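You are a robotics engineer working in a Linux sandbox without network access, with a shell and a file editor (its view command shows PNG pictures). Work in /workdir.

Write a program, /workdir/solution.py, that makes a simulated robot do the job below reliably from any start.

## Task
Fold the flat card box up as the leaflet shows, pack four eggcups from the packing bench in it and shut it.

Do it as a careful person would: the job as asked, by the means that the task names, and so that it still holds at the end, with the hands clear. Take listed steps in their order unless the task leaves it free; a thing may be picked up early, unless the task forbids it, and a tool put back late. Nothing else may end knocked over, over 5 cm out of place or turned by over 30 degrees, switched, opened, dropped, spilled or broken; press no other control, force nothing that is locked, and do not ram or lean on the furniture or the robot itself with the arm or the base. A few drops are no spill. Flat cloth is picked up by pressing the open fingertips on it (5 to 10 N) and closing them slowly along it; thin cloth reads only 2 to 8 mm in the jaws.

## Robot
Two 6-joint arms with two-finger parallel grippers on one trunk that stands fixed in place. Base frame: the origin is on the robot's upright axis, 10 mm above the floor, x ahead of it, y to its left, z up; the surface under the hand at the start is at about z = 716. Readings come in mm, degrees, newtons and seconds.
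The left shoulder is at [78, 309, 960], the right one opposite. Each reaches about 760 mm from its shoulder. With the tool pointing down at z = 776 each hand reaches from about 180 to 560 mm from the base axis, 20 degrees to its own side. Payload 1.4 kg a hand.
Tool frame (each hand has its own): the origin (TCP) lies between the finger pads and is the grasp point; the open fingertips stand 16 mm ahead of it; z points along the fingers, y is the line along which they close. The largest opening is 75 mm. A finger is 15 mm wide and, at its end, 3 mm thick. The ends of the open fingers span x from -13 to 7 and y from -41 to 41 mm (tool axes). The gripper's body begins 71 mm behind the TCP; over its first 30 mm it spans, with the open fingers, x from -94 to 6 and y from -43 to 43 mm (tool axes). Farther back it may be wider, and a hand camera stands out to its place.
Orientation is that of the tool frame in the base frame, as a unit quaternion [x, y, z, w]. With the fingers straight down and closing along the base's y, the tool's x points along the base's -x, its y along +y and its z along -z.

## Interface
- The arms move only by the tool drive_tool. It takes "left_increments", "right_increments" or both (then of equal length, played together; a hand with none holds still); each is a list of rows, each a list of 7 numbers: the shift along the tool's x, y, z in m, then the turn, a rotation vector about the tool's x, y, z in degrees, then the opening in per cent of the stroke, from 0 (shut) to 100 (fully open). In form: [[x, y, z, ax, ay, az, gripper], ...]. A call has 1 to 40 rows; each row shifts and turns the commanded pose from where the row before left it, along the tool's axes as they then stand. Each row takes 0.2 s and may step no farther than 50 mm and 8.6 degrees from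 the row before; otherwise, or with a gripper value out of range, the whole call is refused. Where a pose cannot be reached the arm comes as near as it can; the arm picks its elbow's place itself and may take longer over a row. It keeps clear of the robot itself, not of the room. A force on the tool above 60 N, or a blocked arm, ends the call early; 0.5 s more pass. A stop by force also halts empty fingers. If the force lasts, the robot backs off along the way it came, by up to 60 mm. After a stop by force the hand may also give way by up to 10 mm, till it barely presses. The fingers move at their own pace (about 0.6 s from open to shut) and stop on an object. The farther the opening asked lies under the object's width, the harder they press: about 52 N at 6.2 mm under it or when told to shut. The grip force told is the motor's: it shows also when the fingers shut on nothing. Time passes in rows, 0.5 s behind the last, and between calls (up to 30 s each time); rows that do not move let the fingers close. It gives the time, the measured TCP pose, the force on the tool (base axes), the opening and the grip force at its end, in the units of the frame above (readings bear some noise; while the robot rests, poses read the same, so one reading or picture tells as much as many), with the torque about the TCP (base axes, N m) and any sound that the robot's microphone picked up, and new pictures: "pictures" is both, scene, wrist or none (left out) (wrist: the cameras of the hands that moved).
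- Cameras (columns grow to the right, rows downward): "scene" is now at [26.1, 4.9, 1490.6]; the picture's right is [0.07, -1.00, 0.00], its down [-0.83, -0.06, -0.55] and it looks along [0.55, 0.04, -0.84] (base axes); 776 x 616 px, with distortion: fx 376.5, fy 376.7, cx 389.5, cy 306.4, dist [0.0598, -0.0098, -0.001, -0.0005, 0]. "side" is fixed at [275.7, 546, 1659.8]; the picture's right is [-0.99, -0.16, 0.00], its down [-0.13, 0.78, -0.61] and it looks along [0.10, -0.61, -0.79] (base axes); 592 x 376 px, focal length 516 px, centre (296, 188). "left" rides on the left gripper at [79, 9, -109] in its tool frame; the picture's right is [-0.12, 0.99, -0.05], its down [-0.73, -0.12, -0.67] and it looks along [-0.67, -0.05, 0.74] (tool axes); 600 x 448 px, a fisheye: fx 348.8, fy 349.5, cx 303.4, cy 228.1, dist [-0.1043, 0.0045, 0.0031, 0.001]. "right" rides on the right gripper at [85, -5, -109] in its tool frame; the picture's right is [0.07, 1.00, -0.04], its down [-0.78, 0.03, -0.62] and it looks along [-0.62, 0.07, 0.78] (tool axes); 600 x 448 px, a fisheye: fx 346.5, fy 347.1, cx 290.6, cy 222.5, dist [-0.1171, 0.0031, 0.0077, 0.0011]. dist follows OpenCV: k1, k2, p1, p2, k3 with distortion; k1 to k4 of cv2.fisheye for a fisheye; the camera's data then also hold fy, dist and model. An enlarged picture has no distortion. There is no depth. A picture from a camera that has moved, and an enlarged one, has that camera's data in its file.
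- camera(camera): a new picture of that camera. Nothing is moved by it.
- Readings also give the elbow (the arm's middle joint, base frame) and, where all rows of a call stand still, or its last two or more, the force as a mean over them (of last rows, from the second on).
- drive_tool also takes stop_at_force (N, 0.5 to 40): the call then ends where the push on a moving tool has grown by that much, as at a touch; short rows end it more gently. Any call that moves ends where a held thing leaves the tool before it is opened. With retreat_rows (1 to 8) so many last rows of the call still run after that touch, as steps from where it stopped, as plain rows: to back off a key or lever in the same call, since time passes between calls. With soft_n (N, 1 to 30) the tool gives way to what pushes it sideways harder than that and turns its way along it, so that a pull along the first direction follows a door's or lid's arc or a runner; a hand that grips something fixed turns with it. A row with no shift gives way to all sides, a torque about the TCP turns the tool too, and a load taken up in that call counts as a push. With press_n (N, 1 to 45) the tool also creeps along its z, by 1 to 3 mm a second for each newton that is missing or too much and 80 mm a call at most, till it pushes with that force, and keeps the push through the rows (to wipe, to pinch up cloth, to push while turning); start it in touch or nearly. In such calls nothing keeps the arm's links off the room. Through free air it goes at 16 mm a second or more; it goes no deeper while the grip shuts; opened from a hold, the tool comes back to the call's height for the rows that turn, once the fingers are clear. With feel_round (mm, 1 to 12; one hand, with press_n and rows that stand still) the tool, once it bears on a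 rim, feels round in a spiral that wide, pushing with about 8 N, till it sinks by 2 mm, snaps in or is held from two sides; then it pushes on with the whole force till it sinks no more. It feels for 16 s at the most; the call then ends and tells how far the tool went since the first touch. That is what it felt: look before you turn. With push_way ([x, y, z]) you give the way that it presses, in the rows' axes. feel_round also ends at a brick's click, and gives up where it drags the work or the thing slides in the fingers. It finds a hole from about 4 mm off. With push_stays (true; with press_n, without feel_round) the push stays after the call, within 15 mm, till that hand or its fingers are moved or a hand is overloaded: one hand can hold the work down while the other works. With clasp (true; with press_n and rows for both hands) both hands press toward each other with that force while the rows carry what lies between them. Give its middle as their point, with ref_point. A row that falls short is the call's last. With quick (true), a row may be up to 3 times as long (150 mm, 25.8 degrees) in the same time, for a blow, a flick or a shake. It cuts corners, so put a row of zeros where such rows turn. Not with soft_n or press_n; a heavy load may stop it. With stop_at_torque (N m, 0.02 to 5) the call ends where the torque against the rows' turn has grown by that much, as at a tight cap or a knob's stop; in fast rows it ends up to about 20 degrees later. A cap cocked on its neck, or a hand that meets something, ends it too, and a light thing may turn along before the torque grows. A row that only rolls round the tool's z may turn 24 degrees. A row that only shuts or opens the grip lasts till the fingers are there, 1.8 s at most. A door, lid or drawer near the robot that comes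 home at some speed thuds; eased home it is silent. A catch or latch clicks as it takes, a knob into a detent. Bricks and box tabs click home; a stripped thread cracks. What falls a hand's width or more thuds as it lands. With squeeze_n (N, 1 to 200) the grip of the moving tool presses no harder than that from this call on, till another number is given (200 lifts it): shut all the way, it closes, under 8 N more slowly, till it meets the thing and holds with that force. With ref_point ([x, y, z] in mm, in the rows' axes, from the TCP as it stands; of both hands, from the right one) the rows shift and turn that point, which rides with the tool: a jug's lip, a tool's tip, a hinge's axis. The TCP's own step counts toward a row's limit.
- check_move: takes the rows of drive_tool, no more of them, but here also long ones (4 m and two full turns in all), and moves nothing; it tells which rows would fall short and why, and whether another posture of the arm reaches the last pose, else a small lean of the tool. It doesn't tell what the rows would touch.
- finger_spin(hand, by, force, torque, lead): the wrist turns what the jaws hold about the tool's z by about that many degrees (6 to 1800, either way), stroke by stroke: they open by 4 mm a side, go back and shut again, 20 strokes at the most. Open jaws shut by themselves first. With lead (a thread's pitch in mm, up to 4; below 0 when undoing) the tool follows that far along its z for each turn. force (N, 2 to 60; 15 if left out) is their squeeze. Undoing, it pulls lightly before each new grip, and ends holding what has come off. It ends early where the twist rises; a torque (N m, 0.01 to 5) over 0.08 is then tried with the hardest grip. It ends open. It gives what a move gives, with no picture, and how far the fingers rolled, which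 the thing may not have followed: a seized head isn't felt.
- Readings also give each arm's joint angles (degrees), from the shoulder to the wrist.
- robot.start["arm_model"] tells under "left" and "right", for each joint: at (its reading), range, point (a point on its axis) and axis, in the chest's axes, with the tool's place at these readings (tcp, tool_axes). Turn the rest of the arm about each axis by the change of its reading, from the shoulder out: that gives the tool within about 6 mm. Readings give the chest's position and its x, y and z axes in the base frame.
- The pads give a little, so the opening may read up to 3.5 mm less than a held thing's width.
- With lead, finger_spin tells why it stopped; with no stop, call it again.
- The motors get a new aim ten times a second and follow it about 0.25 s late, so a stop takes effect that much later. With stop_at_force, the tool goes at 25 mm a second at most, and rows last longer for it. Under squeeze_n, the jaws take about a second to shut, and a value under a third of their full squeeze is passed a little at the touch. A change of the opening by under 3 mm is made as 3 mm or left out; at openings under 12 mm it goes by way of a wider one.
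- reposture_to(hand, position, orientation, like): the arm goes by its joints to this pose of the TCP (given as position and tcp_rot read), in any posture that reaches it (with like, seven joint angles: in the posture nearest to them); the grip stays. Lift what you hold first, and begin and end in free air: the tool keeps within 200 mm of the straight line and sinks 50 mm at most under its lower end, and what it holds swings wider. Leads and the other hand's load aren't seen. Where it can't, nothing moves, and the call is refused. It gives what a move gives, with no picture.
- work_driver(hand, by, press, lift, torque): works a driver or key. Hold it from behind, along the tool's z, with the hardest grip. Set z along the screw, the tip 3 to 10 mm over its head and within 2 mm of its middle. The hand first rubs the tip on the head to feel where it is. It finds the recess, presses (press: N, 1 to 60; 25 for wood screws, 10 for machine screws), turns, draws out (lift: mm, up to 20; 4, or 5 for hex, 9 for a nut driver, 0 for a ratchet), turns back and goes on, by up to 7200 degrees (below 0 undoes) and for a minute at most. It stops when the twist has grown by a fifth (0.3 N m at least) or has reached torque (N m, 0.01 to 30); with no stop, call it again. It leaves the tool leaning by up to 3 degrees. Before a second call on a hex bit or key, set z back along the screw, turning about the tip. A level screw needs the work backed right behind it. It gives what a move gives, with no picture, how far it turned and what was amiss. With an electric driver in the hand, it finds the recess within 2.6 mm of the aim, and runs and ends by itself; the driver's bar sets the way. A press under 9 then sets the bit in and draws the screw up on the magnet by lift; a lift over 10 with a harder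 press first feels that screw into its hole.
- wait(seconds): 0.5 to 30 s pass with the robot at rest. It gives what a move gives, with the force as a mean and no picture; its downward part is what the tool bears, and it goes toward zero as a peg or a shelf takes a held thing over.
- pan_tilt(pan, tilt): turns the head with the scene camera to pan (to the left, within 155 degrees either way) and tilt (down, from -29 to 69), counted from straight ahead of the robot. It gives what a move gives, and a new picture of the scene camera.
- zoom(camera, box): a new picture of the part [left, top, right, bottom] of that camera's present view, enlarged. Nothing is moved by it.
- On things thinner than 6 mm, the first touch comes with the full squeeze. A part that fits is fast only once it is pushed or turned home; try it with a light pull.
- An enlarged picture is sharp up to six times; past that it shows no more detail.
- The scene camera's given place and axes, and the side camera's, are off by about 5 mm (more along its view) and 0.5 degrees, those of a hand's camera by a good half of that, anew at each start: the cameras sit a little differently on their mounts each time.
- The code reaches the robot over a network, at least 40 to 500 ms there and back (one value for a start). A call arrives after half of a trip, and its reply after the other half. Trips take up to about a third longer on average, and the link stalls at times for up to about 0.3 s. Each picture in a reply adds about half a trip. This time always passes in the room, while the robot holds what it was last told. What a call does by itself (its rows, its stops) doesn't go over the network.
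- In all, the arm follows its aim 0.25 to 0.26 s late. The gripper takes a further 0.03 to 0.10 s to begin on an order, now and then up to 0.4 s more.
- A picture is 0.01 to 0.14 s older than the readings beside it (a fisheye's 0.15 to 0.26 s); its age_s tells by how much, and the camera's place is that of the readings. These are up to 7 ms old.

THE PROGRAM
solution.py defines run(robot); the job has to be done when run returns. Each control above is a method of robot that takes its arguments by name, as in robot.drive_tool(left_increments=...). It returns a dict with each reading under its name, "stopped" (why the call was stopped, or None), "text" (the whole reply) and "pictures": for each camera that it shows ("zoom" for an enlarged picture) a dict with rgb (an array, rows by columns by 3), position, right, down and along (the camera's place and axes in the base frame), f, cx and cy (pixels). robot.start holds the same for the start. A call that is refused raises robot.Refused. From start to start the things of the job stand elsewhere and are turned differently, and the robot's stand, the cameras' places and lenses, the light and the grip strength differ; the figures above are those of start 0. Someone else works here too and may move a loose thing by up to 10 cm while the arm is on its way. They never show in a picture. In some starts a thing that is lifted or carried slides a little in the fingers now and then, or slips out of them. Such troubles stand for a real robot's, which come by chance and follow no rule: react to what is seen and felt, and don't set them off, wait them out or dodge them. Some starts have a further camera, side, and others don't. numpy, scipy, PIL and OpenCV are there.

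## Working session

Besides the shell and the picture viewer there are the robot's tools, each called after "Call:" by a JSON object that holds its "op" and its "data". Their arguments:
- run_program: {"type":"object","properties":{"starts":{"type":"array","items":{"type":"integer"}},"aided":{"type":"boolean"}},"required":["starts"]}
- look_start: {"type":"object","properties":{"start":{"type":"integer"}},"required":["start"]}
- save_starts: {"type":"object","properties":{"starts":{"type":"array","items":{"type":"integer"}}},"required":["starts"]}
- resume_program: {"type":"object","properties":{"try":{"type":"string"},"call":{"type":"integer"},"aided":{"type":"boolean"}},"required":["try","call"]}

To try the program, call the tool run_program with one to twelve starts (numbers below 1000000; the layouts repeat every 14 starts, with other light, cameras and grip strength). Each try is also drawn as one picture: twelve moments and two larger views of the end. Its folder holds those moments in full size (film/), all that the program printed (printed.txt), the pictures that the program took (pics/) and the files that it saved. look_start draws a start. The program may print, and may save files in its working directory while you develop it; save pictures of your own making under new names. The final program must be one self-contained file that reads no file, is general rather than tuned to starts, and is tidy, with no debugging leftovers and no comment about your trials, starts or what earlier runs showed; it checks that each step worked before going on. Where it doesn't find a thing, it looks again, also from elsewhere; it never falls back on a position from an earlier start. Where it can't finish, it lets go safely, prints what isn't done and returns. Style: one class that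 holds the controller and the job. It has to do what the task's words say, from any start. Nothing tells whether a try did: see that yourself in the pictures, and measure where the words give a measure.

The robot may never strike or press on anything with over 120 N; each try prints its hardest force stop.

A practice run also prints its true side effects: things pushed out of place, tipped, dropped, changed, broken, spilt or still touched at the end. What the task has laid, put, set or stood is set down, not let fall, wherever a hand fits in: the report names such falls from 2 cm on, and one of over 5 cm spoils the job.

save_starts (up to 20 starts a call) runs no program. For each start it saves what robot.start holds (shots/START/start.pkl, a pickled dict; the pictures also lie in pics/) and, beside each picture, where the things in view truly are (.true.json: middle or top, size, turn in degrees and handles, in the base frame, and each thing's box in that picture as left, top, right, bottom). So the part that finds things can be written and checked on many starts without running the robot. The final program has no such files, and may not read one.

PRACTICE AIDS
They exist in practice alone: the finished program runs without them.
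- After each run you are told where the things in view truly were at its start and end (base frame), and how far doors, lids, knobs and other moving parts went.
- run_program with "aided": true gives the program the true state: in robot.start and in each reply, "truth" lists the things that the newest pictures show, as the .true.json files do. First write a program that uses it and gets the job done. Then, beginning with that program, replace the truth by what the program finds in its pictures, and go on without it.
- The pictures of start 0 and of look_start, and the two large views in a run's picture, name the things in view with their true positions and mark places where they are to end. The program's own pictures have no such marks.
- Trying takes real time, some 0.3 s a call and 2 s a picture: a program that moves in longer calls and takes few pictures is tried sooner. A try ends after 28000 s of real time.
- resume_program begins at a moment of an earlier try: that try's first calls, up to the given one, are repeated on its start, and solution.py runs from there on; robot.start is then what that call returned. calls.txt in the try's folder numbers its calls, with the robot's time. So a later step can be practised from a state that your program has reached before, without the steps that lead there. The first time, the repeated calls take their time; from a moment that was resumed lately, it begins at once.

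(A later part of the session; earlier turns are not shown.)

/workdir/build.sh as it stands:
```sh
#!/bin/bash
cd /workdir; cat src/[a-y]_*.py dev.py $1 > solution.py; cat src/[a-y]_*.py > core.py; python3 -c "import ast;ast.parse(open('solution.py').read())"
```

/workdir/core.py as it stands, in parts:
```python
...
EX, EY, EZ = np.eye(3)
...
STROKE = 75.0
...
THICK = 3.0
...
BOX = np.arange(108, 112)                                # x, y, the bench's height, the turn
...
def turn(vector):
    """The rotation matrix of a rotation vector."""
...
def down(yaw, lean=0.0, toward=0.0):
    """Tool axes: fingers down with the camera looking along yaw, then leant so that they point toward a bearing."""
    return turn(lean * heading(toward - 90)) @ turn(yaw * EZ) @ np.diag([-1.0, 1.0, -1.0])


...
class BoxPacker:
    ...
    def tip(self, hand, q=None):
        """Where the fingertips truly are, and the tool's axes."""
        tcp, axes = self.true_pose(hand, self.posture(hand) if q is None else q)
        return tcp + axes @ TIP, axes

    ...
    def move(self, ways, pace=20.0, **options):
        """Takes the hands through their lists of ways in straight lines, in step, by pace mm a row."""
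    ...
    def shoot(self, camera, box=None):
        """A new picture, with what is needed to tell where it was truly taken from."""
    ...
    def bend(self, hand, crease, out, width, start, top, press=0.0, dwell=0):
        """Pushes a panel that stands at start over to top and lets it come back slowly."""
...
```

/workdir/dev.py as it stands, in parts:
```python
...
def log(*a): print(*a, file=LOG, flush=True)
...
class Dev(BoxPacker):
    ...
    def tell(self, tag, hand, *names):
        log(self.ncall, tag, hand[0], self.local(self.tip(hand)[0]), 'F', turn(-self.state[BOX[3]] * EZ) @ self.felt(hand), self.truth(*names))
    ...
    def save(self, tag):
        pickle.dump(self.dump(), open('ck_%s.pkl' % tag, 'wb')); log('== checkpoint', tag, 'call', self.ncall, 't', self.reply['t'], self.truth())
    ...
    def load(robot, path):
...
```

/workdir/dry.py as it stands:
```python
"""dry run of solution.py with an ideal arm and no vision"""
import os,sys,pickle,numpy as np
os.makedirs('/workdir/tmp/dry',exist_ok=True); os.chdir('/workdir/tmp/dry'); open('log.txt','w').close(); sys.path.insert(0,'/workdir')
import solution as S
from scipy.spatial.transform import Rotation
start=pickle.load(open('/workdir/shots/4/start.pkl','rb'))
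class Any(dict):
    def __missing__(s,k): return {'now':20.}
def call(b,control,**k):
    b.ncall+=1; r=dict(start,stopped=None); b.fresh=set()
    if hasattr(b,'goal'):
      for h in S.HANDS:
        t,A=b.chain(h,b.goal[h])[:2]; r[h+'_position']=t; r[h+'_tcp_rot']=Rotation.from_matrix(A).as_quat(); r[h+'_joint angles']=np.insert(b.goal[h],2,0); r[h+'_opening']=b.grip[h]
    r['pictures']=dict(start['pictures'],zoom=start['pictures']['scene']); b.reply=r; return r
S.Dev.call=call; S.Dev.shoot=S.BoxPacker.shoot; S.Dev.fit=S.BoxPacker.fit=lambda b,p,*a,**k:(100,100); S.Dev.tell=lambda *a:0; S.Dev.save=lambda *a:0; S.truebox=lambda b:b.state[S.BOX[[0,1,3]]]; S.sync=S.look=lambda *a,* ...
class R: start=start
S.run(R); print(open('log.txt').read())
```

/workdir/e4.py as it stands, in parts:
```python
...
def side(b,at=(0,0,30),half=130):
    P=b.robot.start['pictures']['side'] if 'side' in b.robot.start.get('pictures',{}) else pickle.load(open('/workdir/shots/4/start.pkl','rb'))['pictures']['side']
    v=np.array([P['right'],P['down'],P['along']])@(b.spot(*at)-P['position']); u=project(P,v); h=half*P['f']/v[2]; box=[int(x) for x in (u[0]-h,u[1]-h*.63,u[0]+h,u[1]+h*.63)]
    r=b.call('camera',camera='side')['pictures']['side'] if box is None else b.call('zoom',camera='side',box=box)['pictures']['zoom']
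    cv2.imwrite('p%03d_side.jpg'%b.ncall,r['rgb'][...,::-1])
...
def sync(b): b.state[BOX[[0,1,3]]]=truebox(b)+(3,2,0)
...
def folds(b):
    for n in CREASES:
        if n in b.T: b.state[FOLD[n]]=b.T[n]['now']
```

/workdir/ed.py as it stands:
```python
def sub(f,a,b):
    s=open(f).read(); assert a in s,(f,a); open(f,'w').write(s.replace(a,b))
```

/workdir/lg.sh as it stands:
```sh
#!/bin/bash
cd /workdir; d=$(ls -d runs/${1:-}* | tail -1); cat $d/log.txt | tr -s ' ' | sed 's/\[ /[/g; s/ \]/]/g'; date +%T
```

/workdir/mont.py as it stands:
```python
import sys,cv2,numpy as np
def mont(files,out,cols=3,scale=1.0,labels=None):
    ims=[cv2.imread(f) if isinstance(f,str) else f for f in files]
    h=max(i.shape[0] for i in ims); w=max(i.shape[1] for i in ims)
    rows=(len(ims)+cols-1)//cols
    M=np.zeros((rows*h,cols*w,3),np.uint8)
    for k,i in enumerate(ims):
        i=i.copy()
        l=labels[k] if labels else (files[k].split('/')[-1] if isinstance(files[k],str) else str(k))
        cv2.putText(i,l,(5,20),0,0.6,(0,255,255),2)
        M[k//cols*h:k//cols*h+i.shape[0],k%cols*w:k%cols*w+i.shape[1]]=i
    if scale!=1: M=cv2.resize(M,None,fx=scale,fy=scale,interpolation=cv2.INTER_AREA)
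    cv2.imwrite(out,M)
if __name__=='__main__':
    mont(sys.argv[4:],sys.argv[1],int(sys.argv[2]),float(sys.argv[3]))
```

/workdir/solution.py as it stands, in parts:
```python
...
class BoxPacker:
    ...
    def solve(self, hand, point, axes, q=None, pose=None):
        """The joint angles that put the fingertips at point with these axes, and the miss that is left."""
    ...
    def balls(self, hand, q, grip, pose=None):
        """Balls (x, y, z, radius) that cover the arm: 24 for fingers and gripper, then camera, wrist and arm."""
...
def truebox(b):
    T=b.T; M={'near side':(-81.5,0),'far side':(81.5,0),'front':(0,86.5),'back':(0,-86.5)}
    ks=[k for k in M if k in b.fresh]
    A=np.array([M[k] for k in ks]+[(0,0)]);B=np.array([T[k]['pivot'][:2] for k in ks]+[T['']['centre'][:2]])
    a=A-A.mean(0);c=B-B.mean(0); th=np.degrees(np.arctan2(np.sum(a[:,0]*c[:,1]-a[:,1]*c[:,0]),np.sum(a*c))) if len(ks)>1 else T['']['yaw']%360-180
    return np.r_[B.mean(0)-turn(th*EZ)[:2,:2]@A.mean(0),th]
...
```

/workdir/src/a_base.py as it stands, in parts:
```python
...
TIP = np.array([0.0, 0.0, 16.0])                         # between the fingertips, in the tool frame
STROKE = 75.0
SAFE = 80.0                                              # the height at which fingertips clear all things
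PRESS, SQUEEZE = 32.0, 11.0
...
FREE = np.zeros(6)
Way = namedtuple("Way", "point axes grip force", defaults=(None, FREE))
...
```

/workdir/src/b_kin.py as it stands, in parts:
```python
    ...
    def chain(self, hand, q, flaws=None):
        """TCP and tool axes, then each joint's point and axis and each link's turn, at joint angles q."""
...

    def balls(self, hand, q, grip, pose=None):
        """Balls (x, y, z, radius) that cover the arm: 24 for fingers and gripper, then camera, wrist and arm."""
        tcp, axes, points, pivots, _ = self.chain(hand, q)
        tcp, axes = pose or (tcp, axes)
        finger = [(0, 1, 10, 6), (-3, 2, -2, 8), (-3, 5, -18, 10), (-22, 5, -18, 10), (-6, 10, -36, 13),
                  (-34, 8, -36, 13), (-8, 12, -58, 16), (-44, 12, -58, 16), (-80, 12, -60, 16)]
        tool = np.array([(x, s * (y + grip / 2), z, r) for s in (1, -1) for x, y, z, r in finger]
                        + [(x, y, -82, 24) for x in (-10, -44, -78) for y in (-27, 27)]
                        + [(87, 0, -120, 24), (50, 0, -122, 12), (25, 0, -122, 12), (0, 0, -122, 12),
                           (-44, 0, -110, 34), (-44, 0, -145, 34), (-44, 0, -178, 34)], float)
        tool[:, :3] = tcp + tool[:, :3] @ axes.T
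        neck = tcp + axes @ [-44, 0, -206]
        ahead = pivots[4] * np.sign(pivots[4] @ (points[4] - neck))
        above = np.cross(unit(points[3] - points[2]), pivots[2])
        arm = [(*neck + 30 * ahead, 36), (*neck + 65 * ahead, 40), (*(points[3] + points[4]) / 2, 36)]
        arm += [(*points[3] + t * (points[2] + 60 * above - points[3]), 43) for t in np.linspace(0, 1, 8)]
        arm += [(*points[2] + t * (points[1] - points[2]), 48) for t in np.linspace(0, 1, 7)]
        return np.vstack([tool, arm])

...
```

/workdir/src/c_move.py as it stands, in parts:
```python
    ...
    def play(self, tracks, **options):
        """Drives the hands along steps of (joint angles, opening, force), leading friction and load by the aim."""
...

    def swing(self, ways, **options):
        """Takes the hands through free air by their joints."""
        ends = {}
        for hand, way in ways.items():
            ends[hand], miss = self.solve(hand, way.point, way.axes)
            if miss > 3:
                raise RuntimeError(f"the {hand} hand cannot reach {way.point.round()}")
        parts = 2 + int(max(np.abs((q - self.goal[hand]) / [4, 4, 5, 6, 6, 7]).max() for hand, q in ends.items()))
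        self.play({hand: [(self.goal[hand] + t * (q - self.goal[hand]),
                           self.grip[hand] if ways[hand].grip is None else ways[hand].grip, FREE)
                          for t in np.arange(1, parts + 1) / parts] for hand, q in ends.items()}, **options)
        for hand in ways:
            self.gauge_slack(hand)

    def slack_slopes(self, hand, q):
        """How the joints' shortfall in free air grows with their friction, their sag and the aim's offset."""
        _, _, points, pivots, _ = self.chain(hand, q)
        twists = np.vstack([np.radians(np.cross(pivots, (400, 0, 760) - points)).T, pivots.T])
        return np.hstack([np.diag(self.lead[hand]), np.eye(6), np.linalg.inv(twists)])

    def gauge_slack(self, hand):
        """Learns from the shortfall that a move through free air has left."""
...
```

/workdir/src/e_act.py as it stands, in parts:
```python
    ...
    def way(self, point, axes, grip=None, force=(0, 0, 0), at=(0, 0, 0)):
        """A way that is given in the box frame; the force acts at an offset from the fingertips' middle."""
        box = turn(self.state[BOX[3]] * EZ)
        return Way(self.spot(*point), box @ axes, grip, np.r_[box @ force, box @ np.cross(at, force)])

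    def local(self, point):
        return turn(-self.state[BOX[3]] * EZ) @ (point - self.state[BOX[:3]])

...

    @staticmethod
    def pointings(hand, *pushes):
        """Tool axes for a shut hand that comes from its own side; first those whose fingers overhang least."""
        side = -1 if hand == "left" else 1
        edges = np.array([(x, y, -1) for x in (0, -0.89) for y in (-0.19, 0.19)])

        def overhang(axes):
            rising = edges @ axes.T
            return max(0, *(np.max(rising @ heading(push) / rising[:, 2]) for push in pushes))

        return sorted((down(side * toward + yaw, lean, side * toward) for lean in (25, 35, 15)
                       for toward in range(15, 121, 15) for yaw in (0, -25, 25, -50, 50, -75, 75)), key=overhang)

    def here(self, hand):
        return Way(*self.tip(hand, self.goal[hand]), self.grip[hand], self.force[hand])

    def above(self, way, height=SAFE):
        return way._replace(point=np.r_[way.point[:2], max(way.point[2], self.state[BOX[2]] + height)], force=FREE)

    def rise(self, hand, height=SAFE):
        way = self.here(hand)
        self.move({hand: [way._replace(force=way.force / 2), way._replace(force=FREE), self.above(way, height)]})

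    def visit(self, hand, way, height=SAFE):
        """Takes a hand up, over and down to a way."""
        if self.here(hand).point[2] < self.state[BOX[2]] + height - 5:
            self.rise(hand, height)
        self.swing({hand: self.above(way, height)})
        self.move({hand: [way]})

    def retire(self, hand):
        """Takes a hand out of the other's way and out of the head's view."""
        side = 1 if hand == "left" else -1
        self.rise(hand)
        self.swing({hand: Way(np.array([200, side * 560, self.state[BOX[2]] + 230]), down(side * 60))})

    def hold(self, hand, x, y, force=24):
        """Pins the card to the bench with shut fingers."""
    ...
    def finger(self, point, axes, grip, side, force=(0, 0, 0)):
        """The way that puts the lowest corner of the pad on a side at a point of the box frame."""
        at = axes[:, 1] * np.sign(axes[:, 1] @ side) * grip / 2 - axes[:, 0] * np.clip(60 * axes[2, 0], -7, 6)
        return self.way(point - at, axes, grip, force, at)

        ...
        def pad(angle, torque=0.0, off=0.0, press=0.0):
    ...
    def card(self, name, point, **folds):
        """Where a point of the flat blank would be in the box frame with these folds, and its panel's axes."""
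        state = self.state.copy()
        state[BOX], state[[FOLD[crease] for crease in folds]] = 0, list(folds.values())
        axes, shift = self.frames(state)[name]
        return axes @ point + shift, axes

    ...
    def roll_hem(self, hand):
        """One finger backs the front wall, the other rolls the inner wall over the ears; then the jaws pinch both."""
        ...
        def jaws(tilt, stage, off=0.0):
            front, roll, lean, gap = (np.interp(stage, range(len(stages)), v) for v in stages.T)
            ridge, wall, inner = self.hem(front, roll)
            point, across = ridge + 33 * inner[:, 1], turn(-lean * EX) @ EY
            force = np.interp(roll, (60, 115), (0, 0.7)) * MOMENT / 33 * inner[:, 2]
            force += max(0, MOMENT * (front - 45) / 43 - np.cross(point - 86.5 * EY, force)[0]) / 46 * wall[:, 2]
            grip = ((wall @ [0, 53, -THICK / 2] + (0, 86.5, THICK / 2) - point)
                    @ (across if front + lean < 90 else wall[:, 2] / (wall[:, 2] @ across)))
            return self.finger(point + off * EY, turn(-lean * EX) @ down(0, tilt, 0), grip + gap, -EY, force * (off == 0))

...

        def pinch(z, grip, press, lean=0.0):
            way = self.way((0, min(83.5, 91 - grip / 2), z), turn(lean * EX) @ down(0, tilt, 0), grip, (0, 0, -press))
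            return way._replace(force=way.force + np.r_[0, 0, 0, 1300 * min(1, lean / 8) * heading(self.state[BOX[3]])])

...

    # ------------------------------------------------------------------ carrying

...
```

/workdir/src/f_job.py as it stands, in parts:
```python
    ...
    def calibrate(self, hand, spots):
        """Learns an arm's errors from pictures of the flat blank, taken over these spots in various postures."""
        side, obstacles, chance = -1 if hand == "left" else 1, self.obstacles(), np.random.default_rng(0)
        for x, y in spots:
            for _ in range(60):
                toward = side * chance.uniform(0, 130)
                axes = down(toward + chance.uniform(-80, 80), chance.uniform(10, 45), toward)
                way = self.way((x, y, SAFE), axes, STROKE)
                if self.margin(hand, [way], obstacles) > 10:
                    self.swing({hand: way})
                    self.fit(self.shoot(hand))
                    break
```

```bash
cd /workdir && python3 - <<'E'
from ed import sub
s=open('src/e_act.py').read()
i=s.index('\n        def pinch(z, grip, press, lean=0.0):');j=s.index('    # ------------------------------------------------------------------ carrying')
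new='''        pinch = [self.way((20, min(83.5, 91 - grip / 2), z), down(0, tilt, 0), grip, (0, 0, -press))
                 for z, grip, press in ((38, 30, 5), (32, 30, 6), (28, 27, 6), (27, 23, 4), (27, 19, 3), (27, 0, 6))]
        self.move({hand: pinch + pinch[-1:] * 3}, 4, squeeze_n=30)
        self.pad("shut", hand, (0, 86.5), 90, -1)

    def latch_hem(self):
        """The right hand stops the inner wall's foot; the left one lets go of it and presses it down by its rim."""
        def stop(y, z, force=(0, 0, 0)):
            return self.way((-35, wall + y, z), down(-15, 55, 75), 0, force)

        self.rise("right", 15)
        wall = self.local(self.tip("left")[0])[1]
        self.move({"right": [stop(-30, 15), stop(-8, 10), stop(-7, 9, (0, 2, 0))]}, 12)
        self.move({"right": [stop(-7, 6, (0, 4, -press)) for press in (2, 5, 9.5, 9.5)]}, 6)
        self.pad("stop", "right", (0, 86.5), 90, 1)
        self.pad("left", "left", (0, 86.5), 90, -1)
        x, wall, _ = self.local(self.tip("left")[0])
        axes = turn(-self.state[BOX[3]] * EZ) @ self.here("left").axes
        self.move({"left": [self.way((x, wall, z), axes, 26) for z in (27, 27, 27, 27, 70)]}, squeeze_n=200)
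        self.pad("up", "left", (0, 86.5), 90, -1)
        self.move({"left": [self.way((x, wall - 1.5, z), axes, 0, (0, 0, -press))
                            for z, press in ((70, 0), (66, 0), (58, 0), (57, 10))]}, 4)
        self.pad("10", "left", (0, 86.5), 90, -1)
        for press in (20, 30, 40):
            self.move({"left": [self.way((x, wall - 1.5, 55), axes, 0, (0, 0, -press))]}, 4)
            self.pad("%d" % press, "left", (0, 86.5), 90, -1)
        self.call("wait", seconds=6)
        self.pad("wait", "left", (0, 86.5), 90, -1)
        self.rise("left")
        self.pad("off", "left", (0, 86.5), 90, -1)
        self.move({"right": [stop(-8, 6), stop(-25, 15)]})
        self.pad("off", "left", (0, 86.5), 90, -1)

'''
open('src/e_act.py','w').write(s[:i]+new+s[j:])
sub('src/e_act.py','self.finger(point + off * EY, turn(-lean','self.finger(point + (13, off, 0), turn(-lean')
E
cat > e5.py <<'E'
def main(robot):
    b=Dev.load(robot,'/workdir/runs/043_start4/ck_d2.pkl')
    b.watch=('front','rim','inner','far side','far front ear')
    b.roll_hem('left'); b.latch_hem(); log(list(b.reply)); folds(b); b.rise('right'); b.call('wait',seconds=20); b.shoot('right')
    b.save('e')
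E
./build.sh "e4.py e5.py" && python3 dry.py | grep -v Fu
```

```text
   choose left 10 room 10 box10
['stopped', 'text', 't', 'left_position', 'left_tcp_rot', 'left_contact_force', 'left_wrist_torque', 'left_opening', 'left_grasp_force', 'left_joint angles', 'left_elbow', 'right_position', 'right_tcp_rot', 'right_contact_force', 'right_wrist_torque', 'right_opening', 'right_grasp_force', 'right_joint angles', 'right_elbow', 'chest position', 'chest axes', 'head pan, tilt', 'pictures', 'arm_model']
```

Call:
{"op": "resume_program", "data": {"try": "043_start4", "call": 289, "aided": true}}

```text
start 4: the program ran to its end; ended at 729 s after 20 calls; force stops 0; side effects: none; picture: runs/047_start4/film.png
truly, at the start (base frame, mm): flat card box middle [351.0, -161.0, 718.0], turned 171.0 degrees; eggcup middle [532.0, 34.0, 735.0], turned -174.0 degrees; flat card box inside top [351.0, -163.0, 720.0], turned 171.0 degrees; eggcup middle [316.0, 134.0, 735.0], turned 69.0 degrees; eggcup middle [448.0, 103.0, 735.0], turned 138.0 degrees; eggcup middle [262.0, 31.0, 735.0], turned -32.0 degrees; flat card box right side middle [245.0, -144.0, 718.0], turned to -0.0 degrees (shut 90.0, open 0.0); flat card box inner wall middle [377.0, 7.0, 718.0], turned to -0.0 degrees (shut 90.0, open 0.0); flat card box wall top middle [373.0, -22.0, 718.0], turned to -0.0 degrees (shut 90.0, open 0.0); flat card box right back ear middle [228.0, -255.0, 718.0], turned to 0.0 degrees (shut 90.0, open 0.0); flat card box back wall middle [334.0, -272.0, 718.0], turned to -0.0 degrees (shut 90.0, open 0.0); flat card box right front ear middle [263.0, -33.0, 718.0], turned to -0.0 degrees (shut 90.0, open 0.0); flat card box front wall middle [369.0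, -50.0, 718.0], turned to -0.0 degrees (shut 90.0, open 0.0); flat card box left side middle [457.0, -178.0, 718.0], turned to -0.0 degrees (shut 90.0, open 0.0); flat card box left back ear middle [440.0, -288.0, 718.0], turned to 0.0 degrees (shut 90.0, open 0.0); flat card box left front ear middle [474.0, -66.0, 718.0], turned to -0.0 degrees (shut 90.0, open 0.0)
truly, at the end (base frame, mm): flat card box middle [391.0, -19.0, 718.0], turned 178.0 degrees; eggcup middle [470.0, 304.0, 735.0], turned 160.0 degrees; flat card box inside top [391.0, -21.0, 720.0], turned 178.0 degrees; eggcup middle [393.0, 322.0, 735.0], turned 106.0 degrees; eggcup middle [553.0, 268.0, 735.0], turned -147.0 degrees; eggcup middle [305.0, 321.0, 735.0], turned 25.0 degrees; flat card box wall top middle [395.0, 65.0, 769.0], turned to 91.8 degrees (shut 90.0, open 0.0); flat card box front wall middle [395.0, 68.0, 744.0], turned to 89.5 degrees (shut 90.0, open 0.0); flat card box inner wall middle [395.0, 61.0, 744.0], turned to 87.4 degrees (shut 90.0, open 0.0); flat card box right front ear middle [342.0, 67.0, 744.0], turned to 89.6 degrees (shut 90.0, open 0.0); flat card box left front ear middle [447.0, 62.0, 744.0], turned to 89.6 degrees (shut 90.0, open 0.0); flat card box right side middle [310.0, -15.0, 744.0], turned to 89.6 degrees (shut 90.0, open 0.0); flat card box left side middle [473.0, -22.0, 744.0], turned to 89.6 degrees (shut 90.0, open 0.0); flat card box right back ear middle [335.0, -102.0, 744.0], turned to 85.9 degrees (shut 90.0, open 0.0); flat card box left back ear middle [441.0, -106.0, 744.0], turned to 85.8 degrees (shut 90.0, open 0.0); flat card box back wall middle [387.0, -131.0, 718.0], turned to -0.0 degrees (shut 90.0, open 0.0)
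truly, parts that move: flat card box right side turns from 90 (shut) to 0 (open) degrees: -0 at the start, -0 to 89.6 on the way, 89.6 at the end; flat card box inner wall turns from 90 (shut) to 0 (open) degrees: -0 at the start, -0 to 121.9 on the way, 87.4 at the end; flat card box wall top turns from 90 (shut) to 0 (open) degrees: -0 at the start, -0 to 93.1 on the way, 91.8 at the end; flat card box right back ear turns from 90 (shut) to 0 (open) degrees: 0 at the start, 0 to 86 on the way, 85.9 at the end; flat card box back wall turns from 90 (shut) to 0 (open) degrees: -0 at the start, -0.5 to -0 on the way, -0 at the end; flat card box right front ear turns from 90 (shut) to 0 (open) degrees: -0 at the start, -0 to 90 on the way, 89.6 at the end; flat card box front wall turns from 90 (shut) to 0 (open) degrees: -0 at the start, -0 to 90.6 on the way, 89.5 at the end; flat card box left side turns from 90 (shut) to 0 (open) degrees: -0 at the start, -0 to 89.6 on the way, 89.6 at the end
```

```bash
cd /workdir && ./lg.sh
```

```text
 choose left 10 room 10 box10
293 s 0 u 27.4 v -13 z 73.2 Fu -0.5 Fv -0.5 Fz -0.4 g 47.7 0 T[391 -19 718 -2 t0] front=52.6 rim=2.5 inner=47.8 FS=85.7 FFE=85.7
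294 s 4 u -28.3 v -14 z 49.7 Fu 0.1 Fv -0.7 Fz -5.1 g 29.0 0 T[391 -19 718 -2 t0] front=90.5 rim=12.3 inner=102.6 FS=85.5 FFE=90.3
295 shut u -8.9 v -15 z 24.6 Fu 0.2 Fv 0.2 Fz -5.6 g 8.5 33 T[391 -19 718 -2 t0] front=90.6 rim=57.2 inner=121.9 FS=87.6 FFE=90.0
298 stop u -6.3 v 38 z 6.0 Fu 0.3 Fv 0.2 Fz -7.5 g 0.0 38 T[391 -18 718 -2 t0] front=90.5 rim=59.3 inner=120.2 FS=87.8 FFE=90.0
298 left u -7.4 v -15 z 24.6 Fu -0.0 Fv 0.4 Fz -5.4 g 8.3 33 T[391 -18 718 -2 t0] front=90.5 rim=59.3 inner=120.2 FS=87.8 FFE=90.0
299 up u -15.5 v -16 z 66.1 Fu 0.2 Fv 0.1 Fz 0.7 g 26.3 0 T[391 -18 718 -2 t0] front=90.5 rim=59.2 inner=119.8 FS=87.9 FFE=90.0
300 10 u -4.6 v -16 z 58.1 Fu -0.0 Fv -0.1 Fz -10.8 g 0.0 36 T[391 -18 718 -2 t0] front=90.4 rim=61.2 inner=118.0 FS=88.0 FFE=90.0
 >> 301 heard: click, click
301 20 u -5.8 v -16 z 56.8 Fu 0.1 Fv -0.1 Fz -21.5 g 0.0 36 T[391 -18 718 -2 t0] front=90.5 rim=81.7 inner=98.6 FS=88.9 FFE=90.0
302 30 u -3.0 v -13 z 51.9 Fu 0.3 Fv 0.4 Fz -28.8 g 0.0 35 T[391 -18 718 -2 t0] front=90.5 rim=84.0 inner=96.4 FS=89.0 FFE=90.0
303 40 u -3.7 v -12 z 52.4 Fu 0.4 Fv 0.7 Fz -39.4 g 0.0 35 T[391 -18 718 -2 t0] front=90.5 rim=89.9 inner=90.5 FS=89.3 FFE=90.0
304 wait u -3.6 v -12 z 52.1 Fu 0.4 Fv 0.7 Fz -39.3 g 0.0 36 T[391 -18 718 -2 t0] front=90.5 rim=93.1 inner=87.4 FS=89.6 FFE=90.0
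305 off u -4.8 v -16 z 76.5 Fu -0.1 Fv -0.5 Fz -1.9 g 0.0 36 T[391 -18 718 -2 t0] front=89.5 rim=93.0 inner=87.2 FS=89.6 FFE=89.6
306 off u -4.8 v -16 z 76.4 Fu -0.1 Fv -0.5 Fz -1.8 g 0.0 35 T[391 -19 718 -2 t0] front=89.5 rim=91.8 inner=87.4 FS=89.6 FFE=89.6
['stopped', 'text', 't', 'left_position', 'left_tcp_rot', 'left_contact_force', 'left_wrist_torque', 'left_opening', 'left_grasp_force', 'left_joint angles', 'left_elbow', 'right_position', 'right_tcp_rot', 'right_contact_force', 'right_wrist_torque', 'right_opening', 'right_grasp_force', 'right_joint angles', 'right_elbow', "right joints allow a turn about the tool's z of", 'chest position', 'chest axes', 'head pan, tilt', 'truth', 'pictures']
== checkpoint e call 309 t 728.9 T[391 -19 718 -2 t0] front=89.5 rim=91.8 inner=87.4 flap=21.4? FS=89.6 FFE=89.6 FBE=85.8 FW=22.4? NS=89.6 NFE=89.6 NBE=85.9 NW=18.7?
19:50:14
```

```bash
cd /workdir && python3 - <<'E'
from ed import sub
sub('src/e_act.py','    # ------------------------------------------------------------------ carrying','''    def raise_back(self, hand):
        """One finger gets under the flap's edge and lifts lid and back wall upright; the other lays the lid down again."""
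        def under(back, push=0.0, off=0.0):
            point, axes = self.card("flap", (0, -324, -3), back=back, lid=back / 6, flap=20)
            return self.finger(point - (0, off, 3), turn(50 * EX) @ down(0, 10, 0), 70, -EY,
                               push * turn(-back * EX) @ (0, 0.5, 1))

        def over(back, push=0.0, off=0.0):
            point, axes = self.card("lid", (0, -287, THICK + off), back=back, lid=back / 10)
            return self.finger(point, down(0, 10, 0), STROKE, EY, -push * axes[:, 2])

        self.visit(hand, under(0, off=30))
        self.move({hand: [under(0)]}, 8)
        for A in ((0, 5, 10, 15), (20, 25, 30, 35, 40), (45, 50, 55, 60, 65), (70, 75, 80, 85, 90)):
            self.move({hand: [under(back, 0.7) for back in A]}, 12)
            self.pad("up", hand, (0, -86.5), -90, 1)
        self.move({hand: [under(back) for back in (75, 60, 45)]}, 15)
        self.pad("rest", hand, (0, -86.5), -90, 1)
        self.move({hand: [over(55, off=10)] + [over(back, 0.5) for back in range(50, -1, -10)] + [over(0, 3)]}, 15)
        self.pad("flat", hand, (0, -86.5), -90, -1)
        self.rise(hand, 130)
        self.pad("off", hand, (0, -86.5), -90, -1)

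    # ------------------------------------------------------------------ carrying''')
E
cat > e5.py <<'E'
def main(robot):
    b=Dev.load(robot,'/workdir/runs/047_start4/ck_e.pkl')
    b.watch=('back','lid','flap','far back ear'); sync(b)
    b.visit('right',b.way((0,-300,80),down(0,20,90),70))
    b.hold('left',0,30); b.raise_back('right'); b.call('wait',seconds=10); b.shoot('left'); b.tell('x','left',*b.watch); side(b,(0,-100,30),260)
    b.save('f')
E
./build.sh "e4.py e5.py" && python3 dry.py
```

```text
   hold -24.0 [-0.3  7.9  3.9  8.7 13.1 -3.4]
318 up u 226.3 v 0 z 71.6 Fu -0.5 Fv -0.0 Fz 0.7 g 70.0 0 
319 up u 164.3 v 0 z 169.7 Fu -0.8 Fv 0.0 Fz 0.4 g 70.0 0 
320 up u 63.1 v 0 z 226.6 Fu -0.8 Fv -0.0 Fz 0.0 g 70.0 0 
321 up u -52.4 v -0 z 228.5 Fu -0.8 Fv 0.0 Fz -0.4 g 70.0 0 
322 rest u 146.1 v -0 z 185.2 Fu -0.0 Fv 0.0 Fz -0.0 g 70.0 0 
323 flat u 200.3 v 1 z 3.5 Fu 0.0 Fv 0.0 Fz -3.2 g 75.0 0 
324 off u 200.6 v -0 z 128.5 Fu -0.0 Fv -0.0 Fz -0.0 g 75.0 0 
```

Call:
{"op": "resume_program", "data": {"try": "047_start4", "call": 309, "aided": true}}

```text
start 4: the program ran to its end; ended at 778 s after 18 calls; force stops 0; side effects: cup box roll is still touched; picture: runs/048_start4/film.png
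truly, at the start (base frame, mm): flat card box middle [351.0, -161.0, 718.0], turned 171.0 degrees; eggcup middle [532.0, 34.0, 735.0], turned -174.0 degrees; flat card box inside top [351.0, -163.0, 720.0], turned 171.0 degrees; eggcup middle [316.0, 134.0, 735.0], turned 69.0 degrees; eggcup middle [448.0, 103.0, 735.0], turned 138.0 degrees; eggcup middle [262.0, 31.0, 735.0], turned -32.0 degrees; flat card box right side middle [245.0, -144.0, 718.0], turned to -0.0 degrees (shut 90.0, open 0.0); flat card box inner wall middle [377.0, 7.0, 718.0], turned to -0.0 degrees (shut 90.0, open 0.0); flat card box wall top middle [373.0, -22.0, 718.0], turned to -0.0 degrees (shut 90.0, open 0.0); flat card box right back ear middle [228.0, -255.0, 718.0], turned to 0.0 degrees (shut 90.0, open 0.0); flat card box back wall middle [334.0, -272.0, 718.0], turned to -0.0 degrees (shut 90.0, open 0.0); flat card box right front ear middle [263.0, -33.0, 718.0], turned to -0.0 degrees (shut 90.0, open 0.0); flat card box front wall middle [369.0, -50.0, 718.0], turned to -0.0 degrees (shut 90.0, open 0.0); flat card box left side middle [457.0, -178.0, 718.0], turned to -0.0 degrees (shut 90.0, open 0.0); flat card box left back ear middle [440.0, -288.0, 718.0], turned to 0.0 degrees (shut 90.0, open 0.0); flat card box left front ear middle [474.0, -66.0, 718.0], turned to -0.0 degrees (shut 90.0, open 0.0)
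truly, at the end (base frame, mm): flat card box middle [430.0, -101.0, 718.0], turned 170.0 degrees; eggcup middle [470.0, 304.0, 735.0], turned 160.0 degrees; flat card box inside top [430.0, -103.0, 720.0], turned 170.0 degrees; eggcup middle [393.0, 322.0, 735.0], turned 106.0 degrees; eggcup middle [553.0, 268.0, 735.0], turned -147.0 degrees; eggcup middle [305.0, 321.0, 735.0], turned 25.0 degrees; flat card box wall top middle [445.0, -20.0, 769.0], turned to 93.9 degrees (shut 90.0, open 0.0); flat card box right front ear middle [393.0, -10.0, 744.0], turned to 90.1 degrees (shut 90.0, open 0.0); flat card box front wall middle [446.0, -16.0, 744.0], turned to 90.5 degrees (shut 90.0, open 0.0); flat card box inner wall middle [444.0, -23.0, 743.0], turned to 86.5 degrees (shut 90.0, open 0.0); flat card box right side middle [350.0, -87.0, 744.0], turned to 89.7 degrees (shut 90.0, open 0.0); flat card box lid middle [391.0, -317.0, 718.0], turned to 0.0 degrees (shut 90.0, open 0.0); flat card box lid flap middle [373.0, -416.0, 726.0], turned to 21.4 degrees (shut 90.0, open 0.0); flat card box left side middle [511.0, -116.0, 744.0], turned to 89.7 degrees (shut 90.0, open 0.0); flat card box right lid wing middle [296.0, -303.0, 724.0], turned to 18.6 degrees (shut 90.0, open 0.0); flat card box left lid wing middle [485.0, -337.0, 726.0], turned to 22.3 degrees (shut 90.0, open 0.0)
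truly, parts that move: flat card box right side turns from 90 (shut) to 0 (open) degrees: -0 at the start, -0 to 89.7 on the way, 89.7 at the end; flat card box inner wall turns from 90 (shut) to 0 (open) degrees: -0 at the start, -0 to 121.9 on the way, 86.5 at the end; flat card box wall top turns from 90 (shut) to 0 (open) degrees: -0 at the start, -0 to 93.9 on the way, 93.9 at the end; flat card box right back ear turns from 90 (shut) to 0 (open) degrees: 0 at the start, 0 to 86 on the way, 85.8 at the end; flat card box back wall turns from 90 (shut) to 0 (open) degrees: -0 at the start, -0.5 to -0 on the way, -0 at the end; flat card box right front ear turns from 90 (shut) to 0 (open) degrees: -0 at the start, -0 to 90.1 on the way, 90.1 at the end; flat card box front wall turns from 90 (shut) to 0 (open) degrees: -0 at the start, -0 to 90.6 on the way, 90.5 at the end; flat card box left side turns from 90 (shut) to 0 (open) degrees: -0 at the start, -0 to 89.7 on the way, 89.7 at the end
```

```bash
cd /workdir && ./lg.sh
```

```text
 hold -24.0 [-0.1 10.5 5.1 11.6 18.2 -4.9]
318 up u 221.3 v -1 z 72.4 Fu 1.2 Fv -0.4 Fz 1.5 g 70.1 0 T[430 -101 718 -10 t0] back=-0.0? lid=-0.0 flap=21.4 FBE=85.8?
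319 up u 160.6 v -1 z 172.9 Fu 0.6 Fv -0.4 Fz 0.7 g 70.1 0 T[430 -101 718 -10 t0] back=-0.0 lid=-0.0? flap=21.4? FBE=68.9
320 up u 58.5 v -1 z 227.8 Fu 1.1 Fv -0.2 Fz 0.4 g 70.1 0 T[430 -101 718 -10 t0] back=-0.0 lid=-0.0? flap=21.4? FBE=68.9
321 up u -54.6 v -3 z 226.6 Fu 1.3 Fv -0.3 Fz 0.8 g 70.1 0 T[430 -101 718 -10 t0] back=-0.0 lid=-0.0? flap=21.4? FBE=68.9
322 rest u 145.0 v -1 z 184.2 Fu 1.4 Fv -0.3 Fz 1.4 g 70.1 0 T[430 -101 718 -10 t0] back=-0.0 lid=-0.0? flap=21.4? FBE=68.9
323 flat u 200.5 v -3 z 2.6 Fu -0.2 Fv -0.2 Fz -1.2 g 75.0 0 T[430 -101 718 -10 t0] back=-0.0? lid=0.0 flap=21.4 FBE=68.9?
324 off u 200.3 v -1 z 126.9 Fu 0.1 Fv -0.2 Fz 1.3 g 75.0 0 T[430 -101 718 -10 t0] back=-0.0? lid=0.0 flap=21.4 FBE=68.9?
326 x l [18.9 0.5 53.] F [2.3 -2.2 -33.8] T[430 -101 718 -10 t0] back=-0.0? lid=0.0 flap=21.4 FBE=68.9?
== checkpoint f call 327 t 777.4 T[430 -101 718 -10 t0] front=90.5 rim=93.9 inner=86.5 flap=21.4 FS=89.7 FFE=90.1? FBE=68.9? FW=22.3 NS=89.7 NFE=90.1 NBE=85.8? NW=18.6
19:54:44
```

```bash
cd /workdir && tail -19 runs/048_start4/calls.txt | tr '\n' ';'; python3 mont.py tmp/a.png 3 0.5 $(ls runs/048_start4/film/* | sed -n '6,11p'); ls runs/048_start4/film | tr '\n' ' '; python3 - <<'E'
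import pickle,numpy as np
import solution as S
b=S.Dev.load(None,'/workdir/runs/047_start4/ck_e.pkl'); print(b.state[S.BOX],S.truebox(b),b.fresh)
E
```

```text
309 729.1 s camera;310 733.0 s drive_tool;311 733.9 s drive_tool;312 736.1 s drive_tool;313 737.6 s drive_tool;314 739.5 s drive_tool;315 741.4 s drive_tool;316 742.7 s drive_tool;317 744.2 s drive_tool;318 746.3 s drive_tool;319 749.0 s drive_tool;320 751.8 s drive_tool;321 754.5 s drive_tool;322 758.2 s drive_tool;323 764.2 s drive_tool;324 766.7 s drive_tool;325 777.4 s wait;326 777.6 s camera;327 777.9 s zoom;00_663s.png 01_663s.png 02_703s.png 03_703s.png 04_703s.png 05_703s.png 06_741s.png 07_741s.png 08_741s.png 09_741s.png 10_778s.png 11_778s.png [394.2 -16.6 721.   -2.6] [391.4 -18.6  -2.4] {'', 'inside', 'far back ear', 'front', 'far side', 'back', 'inner', 'near side', 'near front ear', 'rim', 'near back ear', 'far front ear'}
```

View /workdir/tmp/a.png

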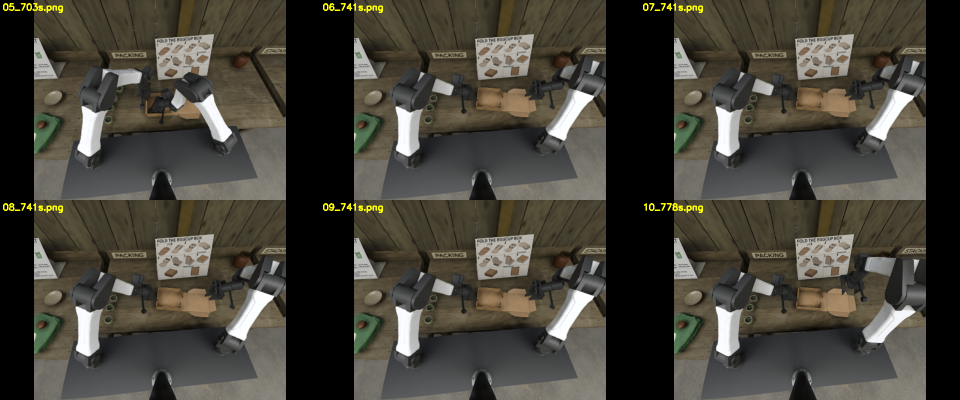

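```bash
cd /workdir && python3 - <<'E'
import pickle,numpy as np
from solution import *
b=Dev.load(None,'/workdir/runs/047_start4/ck_e.pkl'); w=b.way((0,-300,80),down(0,20,90),70); q=b.solve('right',w.point,w.axes)[0]
for t in np.linspace(0,1,8):
    qq=b.goal['right']+t*(q-b.goal['right']); B=b.balls('right',qq,70); print(b.local(b.tip('right',qq)[0]),round((B[:,2]-B[:,3]).min()-721))
E
```

```text
[-35.   58.2  80. ] 43
[-0.8 13.2 64.4] 31
[ 23.5 -37.6  53.5] 23
[ 37.6 -91.8  47.7] 21
[  41.4 -147.1   47.4] 24
[  35.7 -201.4   52.8] 32
[  21.4 -252.9   63.8] 45
[  -0. -300.   80.] 62
```

```bash
cd /workdir && python3 - <<'E'
from ed import sub
s=open('src/b_kin.py').read()
i=s.index('    def balls(');j=s.index('        tool[:, :3] = tcp')
new='''    @staticmethod
    def tool_balls(grip):
        """Balls (x, y, z, radius) that cover a hand in its tool frame: 24 for the gripper, then camera and wrist."""
        finger = [(0, 1, 10, 6), (-3, 2, -2, 8), (-3, 5, -18, 10), (-22, 5, -18, 10), (-6, 10, -36, 13),
                  (-34, 8, -36, 13), (-8, 12, -58, 16), (-44, 12, -58, 16), (-80, 12, -60, 16)]
        return np.array([(x, s * (y + grip / 2), z, r) for s in (1, -1) for x, y, z, r in finger]
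                        + [(x, y, -82, 24) for x in (-10, -44, -78) for y in (-27, 27)]
                        + [(87, 0, -120, 24), (50, 0, -122, 12), (25, 0, -122, 12), (0, 0, -122, 12),
                           (-44, 0, -110, 34), (-44, 0, -145, 34), (-44, 0, -178, 34)], float)

    def hang(self, axes):
        """How far the lowest part of a hand with these axes hangs below the middle of its fingertips."""
        balls = self.tool_balls(STROKE)
        return (balls[:, 3] - (balls[:, :3] - TIP) @ axes[2]).max()

    def balls(self, hand, q, grip, pose=None):
        """Balls that cover the hand and then the arm."""
        tcp, axes, points, pivots, _ = self.chain(hand, q)
        tcp, axes = pose or (tcp, axes)
        tool = self.tool_balls(grip)
'''
open('src/b_kin.py','w').write(s[:i]+new+s[j:])
s=open('src/c_move.py').read()
i=s.index('    def swing(');j=s.index('    def slack_slopes')
new='''    def swing(self, hand, way):
        """Takes a hand through free air by its joints, without letting it dip."""
        start, (end, miss) = self.goal[hand], self.solve(hand, way.point, way.axes)
        if miss > 3:
            raise RuntimeError(f"the {hand} hand cannot reach {way.point.round()}")
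        path = np.linspace(start, end, 3 + int(np.abs((end - start) / [4, 4, 5, 6, 6, 7]).max()))
        poses = [self.tip(hand, q) for q in path]
        heights = np.array([point[2] - self.hang(axes) for point, axes in poses])
        lifts = np.maximum(np.linspace(heights[0], heights[-1], len(path)) - heights, 0)
        self.play({hand: [(self.solve(hand, point + lift * EZ, axes, q)[0],
                           self.grip[hand] if way.grip is None else way.grip, FREE)
                          for q, (point, axes), lift in zip(path, poses, lifts)][1:]})
        self.gauge_slack(hand)

'''
open('src/c_move.py','w').write(s[:i]+new+s[j:])
sub('src/e_act.py','''        return way._replace(point=np.r_[way.point[:2], max(way.point[2], self.state[BOX[2]] + height)], force=FREE)''',
'''        level = max(way.point[2], self.state[BOX[2]] + height + self.hang(way.axes))
        return way._replace(point=np.r_[way.point[:2], level], force=FREE)''')
sub('src/e_act.py','''        if self.here(hand).point[2] < self.state[BOX[2]] + height - 5:''','''        if self.here(hand).point[2] < self.above(self.here(hand), height).point[2] - 3:''')
sub('src/e_act.py','self.swing({hand: self.above(way, height)})','self.swing(hand, self.above(way, height))')
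sub('src/e_act.py','self.swing({hand: Way(np.array([200, side * 560, self.state[BOX[2]] + 230]), down(side * 60))})','self.swing(hand, Way(np.array([200, side * 560, self.state[BOX[2]] + 230]), down(side * 60)))')
sub('src/f_job.py','self.swing({hand: way})','self.swing(hand, way)')
sub('src/a_base.py','SAFE = 80.0                                              # the height at which fingertips clear all things','SAFE = 75.0                                              # the height at which a hand clears all things')
E
./build.sh "e4.py e5.py" && python3 dry.py | tail -2
```

```text
326 off u 200.6 v -0 z 128.6 Fu -0.0 Fv -0.0 Fz -0.0 g 75.0 0 
```

Call:
{"op": "resume_program", "data": {"try": "047_start4", "call": 309, "aided": true}}

```text
start 4: the program ran to its end; ended at 781 s after 20 calls; force stops 0; side effects: cup box is still touched; cup box roll is still touched; picture: runs/049_start4/film.png
truly, at the start (base frame, mm): flat card box middle [351.0, -161.0, 718.0], turned 171.0 degrees; eggcup middle [532.0, 34.0, 735.0], turned -174.0 degrees; flat card box inside top [351.0, -163.0, 720.0], turned 171.0 degrees; eggcup middle [316.0, 134.0, 735.0], turned 69.0 degrees; eggcup middle [448.0, 103.0, 735.0], turned 138.0 degrees; eggcup middle [262.0, 31.0, 735.0], turned -32.0 degrees; flat card box right side middle [245.0, -144.0, 718.0], turned to -0.0 degrees (shut 90.0, open 0.0); flat card box inner wall middle [377.0, 7.0, 718.0], turned to -0.0 degrees (shut 90.0, open 0.0); flat card box wall top middle [373.0, -22.0, 718.0], turned to -0.0 degrees (shut 90.0, open 0.0); flat card box right back ear middle [228.0, -255.0, 718.0], turned to 0.0 degrees (shut 90.0, open 0.0); flat card box back wall middle [334.0, -272.0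, 718.0], turned to -0.0 degrees (shut 90.0, open 0.0); flat card box right front ear middle [263.0, -33.0, 718.0], turned to -0.0 degrees (shut 90.0, open 0.0); flat card box front wall middle [369.0, -50.0, 718.0], turned to -0.0 degrees (shut 90.0, open 0.0); flat card box left side middle [457.0, -178.0, 718.0], turned to -0.0 degrees (shut 90.0, open 0.0); flat card box left back ear middle [440.0, -288.0, 718.0], turned to 0.0 degrees (shut 90.0, open 0.0); flat card box left front ear middle [474.0, -66.0, 718.0], turned to -0.0 degrees (shut 90.0, open 0.0)
truly, at the end (base frame, mm): flat card box middle [391.0, -11.0, 718.0], turned 178.0 degrees; eggcup middle [470.0, 304.0, 735.0], turned 160.0 degrees; flat card box inside top [391.0, -12.0, 720.0], turned 178.0 degrees; eggcup middle [393.0, 322.0, 735.0], turned 106.0 degrees; eggcup middle [553.0, 268.0, 735.0], turned -147.0 degrees; eggcup middle [305.0, 321.0, 735.0], turned 25.0 degrees; flat card box inner wall middle [395.0, 69.0, 743.0], turned to 84.7 degrees (shut 90.0, open 0.0); flat card box front wall middle [395.0, 76.0, 744.0], turned to 89.4 degrees (shut 90.0, open 0.0); flat card box wall top middle [395.0, 73.0, 769.0], turned to 94.9 degrees (shut 90.0, open 0.0); flat card box right front ear middle [343.0, 75.0, 744.0], turned to 89.6 degrees (shut 90.0, open 0.0); flat card box left front ear middle [447.0, 70.0, 744.0], turned to 89.6 degrees (shut 90.0, open 0.0); flat card box right side middle [310.0, -7.0, 744.0], turned to 89.8 degrees (shut 90.0, open 0.0); flat card box left side middle [473.0, -14.0, 744.0], turned to 89.8 degrees (shut 90.0, open 0.0); flat card box right back ear middle [335.0, -94.0, 744.0], turned to 85.8 degrees (shut 90.0, open 0.0); flat card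 box left back ear middle [441.0, -98.0, 744.0], turned to 85.7 degrees (shut 90.0, open 0.0); flat card box lid flap middle [378.0, -330.0, 736.0], turned to 21.6 degrees (shut 90.0, open 0.0)
truly, parts that move: flat card box right side turns from 90 (shut) to 0 (open) degrees: -0 at the start, -0 to 89.8 on the way, 89.8 at the end; flat card box inner wall turns from 90 (shut) to 0 (open) degrees: -0 at the start, -0 to 87.5 on the way, 84.7 at the end; flat card box wall top turns from 90 (shut) to 0 (open) degrees: -0 at the start, -0 to 95.1 on the way, 94.9 at the end; flat card box right back ear turns from 90 (shut) to 0 (open) degrees: 0 at the start, 0 to 90 on the way, 85.8 at the end; flat card box back wall turns from 90 (shut) to 0 (open) degrees: -0 at the start, -0 to 90.5 on the way, 4.4 at the end; flat card box right front ear turns from 90 (shut) to 0 (open) degrees: -0 at the start, -0 to 89.6 on the way, 89.6 at the end; flat card box front wall turns from 90 (shut) to 0 (open) degrees: -0 at the start, -0 to 89.6 on the way, 89.4 at the end; flat card box left side turns from 90 (shut) to 0 (open) degrees: -0 at the start, -0 to 89.8 on the way, 89.8 at the end
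```

```bash
cd /workdir && ./lg.sh
```

```text
 !! gap 5 trunk 91
 hold -24.0 [-0.7 8.4 4.2 6.4 11. -4.]
320 up u 224.3 v -2 z 71.2 Fu -0.2 Fv 0.2 Fz 0.7 g 70.1 1 T[391 -19 718 -2 t0] back=-0.0? lid=7.7 flap=21.5 FBE=85.8
321 up u 165.1 v -2 z 166.7 Fu -0.5 Fv -0.5 Fz 1.2 g 70.2 0 T[391 -19 719 -2 t1] back=-0.0? lid=14.3 flap=23.4 FBE=85.8
322 up u 62.2 v -2 z 227.5 Fu -0.8 Fv 0.2 Fz -0.4 g 70.1 0 T[392 -18 719 -2 t0] back=60.5 lid=14.3? flap=23.4 FBE=87.8
323 up u -54.8 v -2 z 228.0 Fu 1.2 Fv -0.5 Fz 0.4 g 70.1 0 T[392 -18 718 -2 t0] back=90.5 lid=14.3? flap=23.4 FBE=90.0
324 rest u 148.3 v -3 z 182.5 Fu -0.7 Fv 0.1 Fz 0.1 g 70.1 0 T[392 -18 718 -2 t0] back=90.5? lid=2.0 flap=22.3 FBE=86.7
325 flat u 200.8 v -1 z 3.0 Fu -0.1 Fv -0.1 Fz -2.3 g 75.0 0 T[392 -18 718 -2 t0] back=90.5? lid=-2.6 flap=21.7 FBE=85.9
326 off u 200.4 v -2 z 129.0 Fu 0.0 Fv 0.3 Fz -0.6 g 75.0 0 T[391 -11 718 -2 t0] back=4.4 lid=-2.6? flap=21.6 FBE=85.7
328 x l [1.5 29.5 4.9] F [-0.2 2.3 -19.1] T[391 -11 718 -2 t0] back=4.4 lid=-2.6? flap=21.6 FBE=85.7
== checkpoint f call 329 t 780.5 T[391 -11 718 -2 t0] front=89.4 rim=94.9 inner=84.7 back=4.4 lid=-2.6? flap=21.6 FS=89.8 FFE=89.6? FBE=85.7 FW=22.3? NS=89.8 NFE=89.6 NBE=85.8 NW=18.6?
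19:57:13
```

```bash
cd /workdir && cat > e5.py <<'E'
def main(robot):
    b=Dev.load(robot,'/workdir/runs/049_start4/ck_f.pkl')
    b.watch=('back','lid','flap','far wing','near wing')
    b.rise('left'); sync(b); b.hold('left',0,-175); b.shoot('right'); log(truebox(b),b.state[BOX],b.fresh)
    b.bend('right',(77,-215),0,41.6,20,160,6,10); folds(b)
    b.bend('right',(-77,-215),180,41.6,20,160,6,10); folds(b)
    b.bend('right',(0,-299),-90,40,20,178,3,10); folds(b)
    b.rise('left'); b.hold('left',0,5); b.shoot('right'); side(b,(0,-100,30),260)
    b.save('g')
E
./build.sh "e4.py e5.py" && python3 dry.py | grep -v Fu
```

```text
   hold -24.0 [-0.  10.7  6.  14.6 10.4 -3.3]
[394.4 -16.6  -2.4] [394.4 -16.6 721.   -2.4] set()
   choose right (1, 20, -40) room 9 arm9
   choose right (-1, 20, -40) room 9 arm9
   choose right (1, 10, 20) room 8 arm8
   hold -24.0 [-0.2  8.2  4.3  9.7 12.7 -3.6]
```

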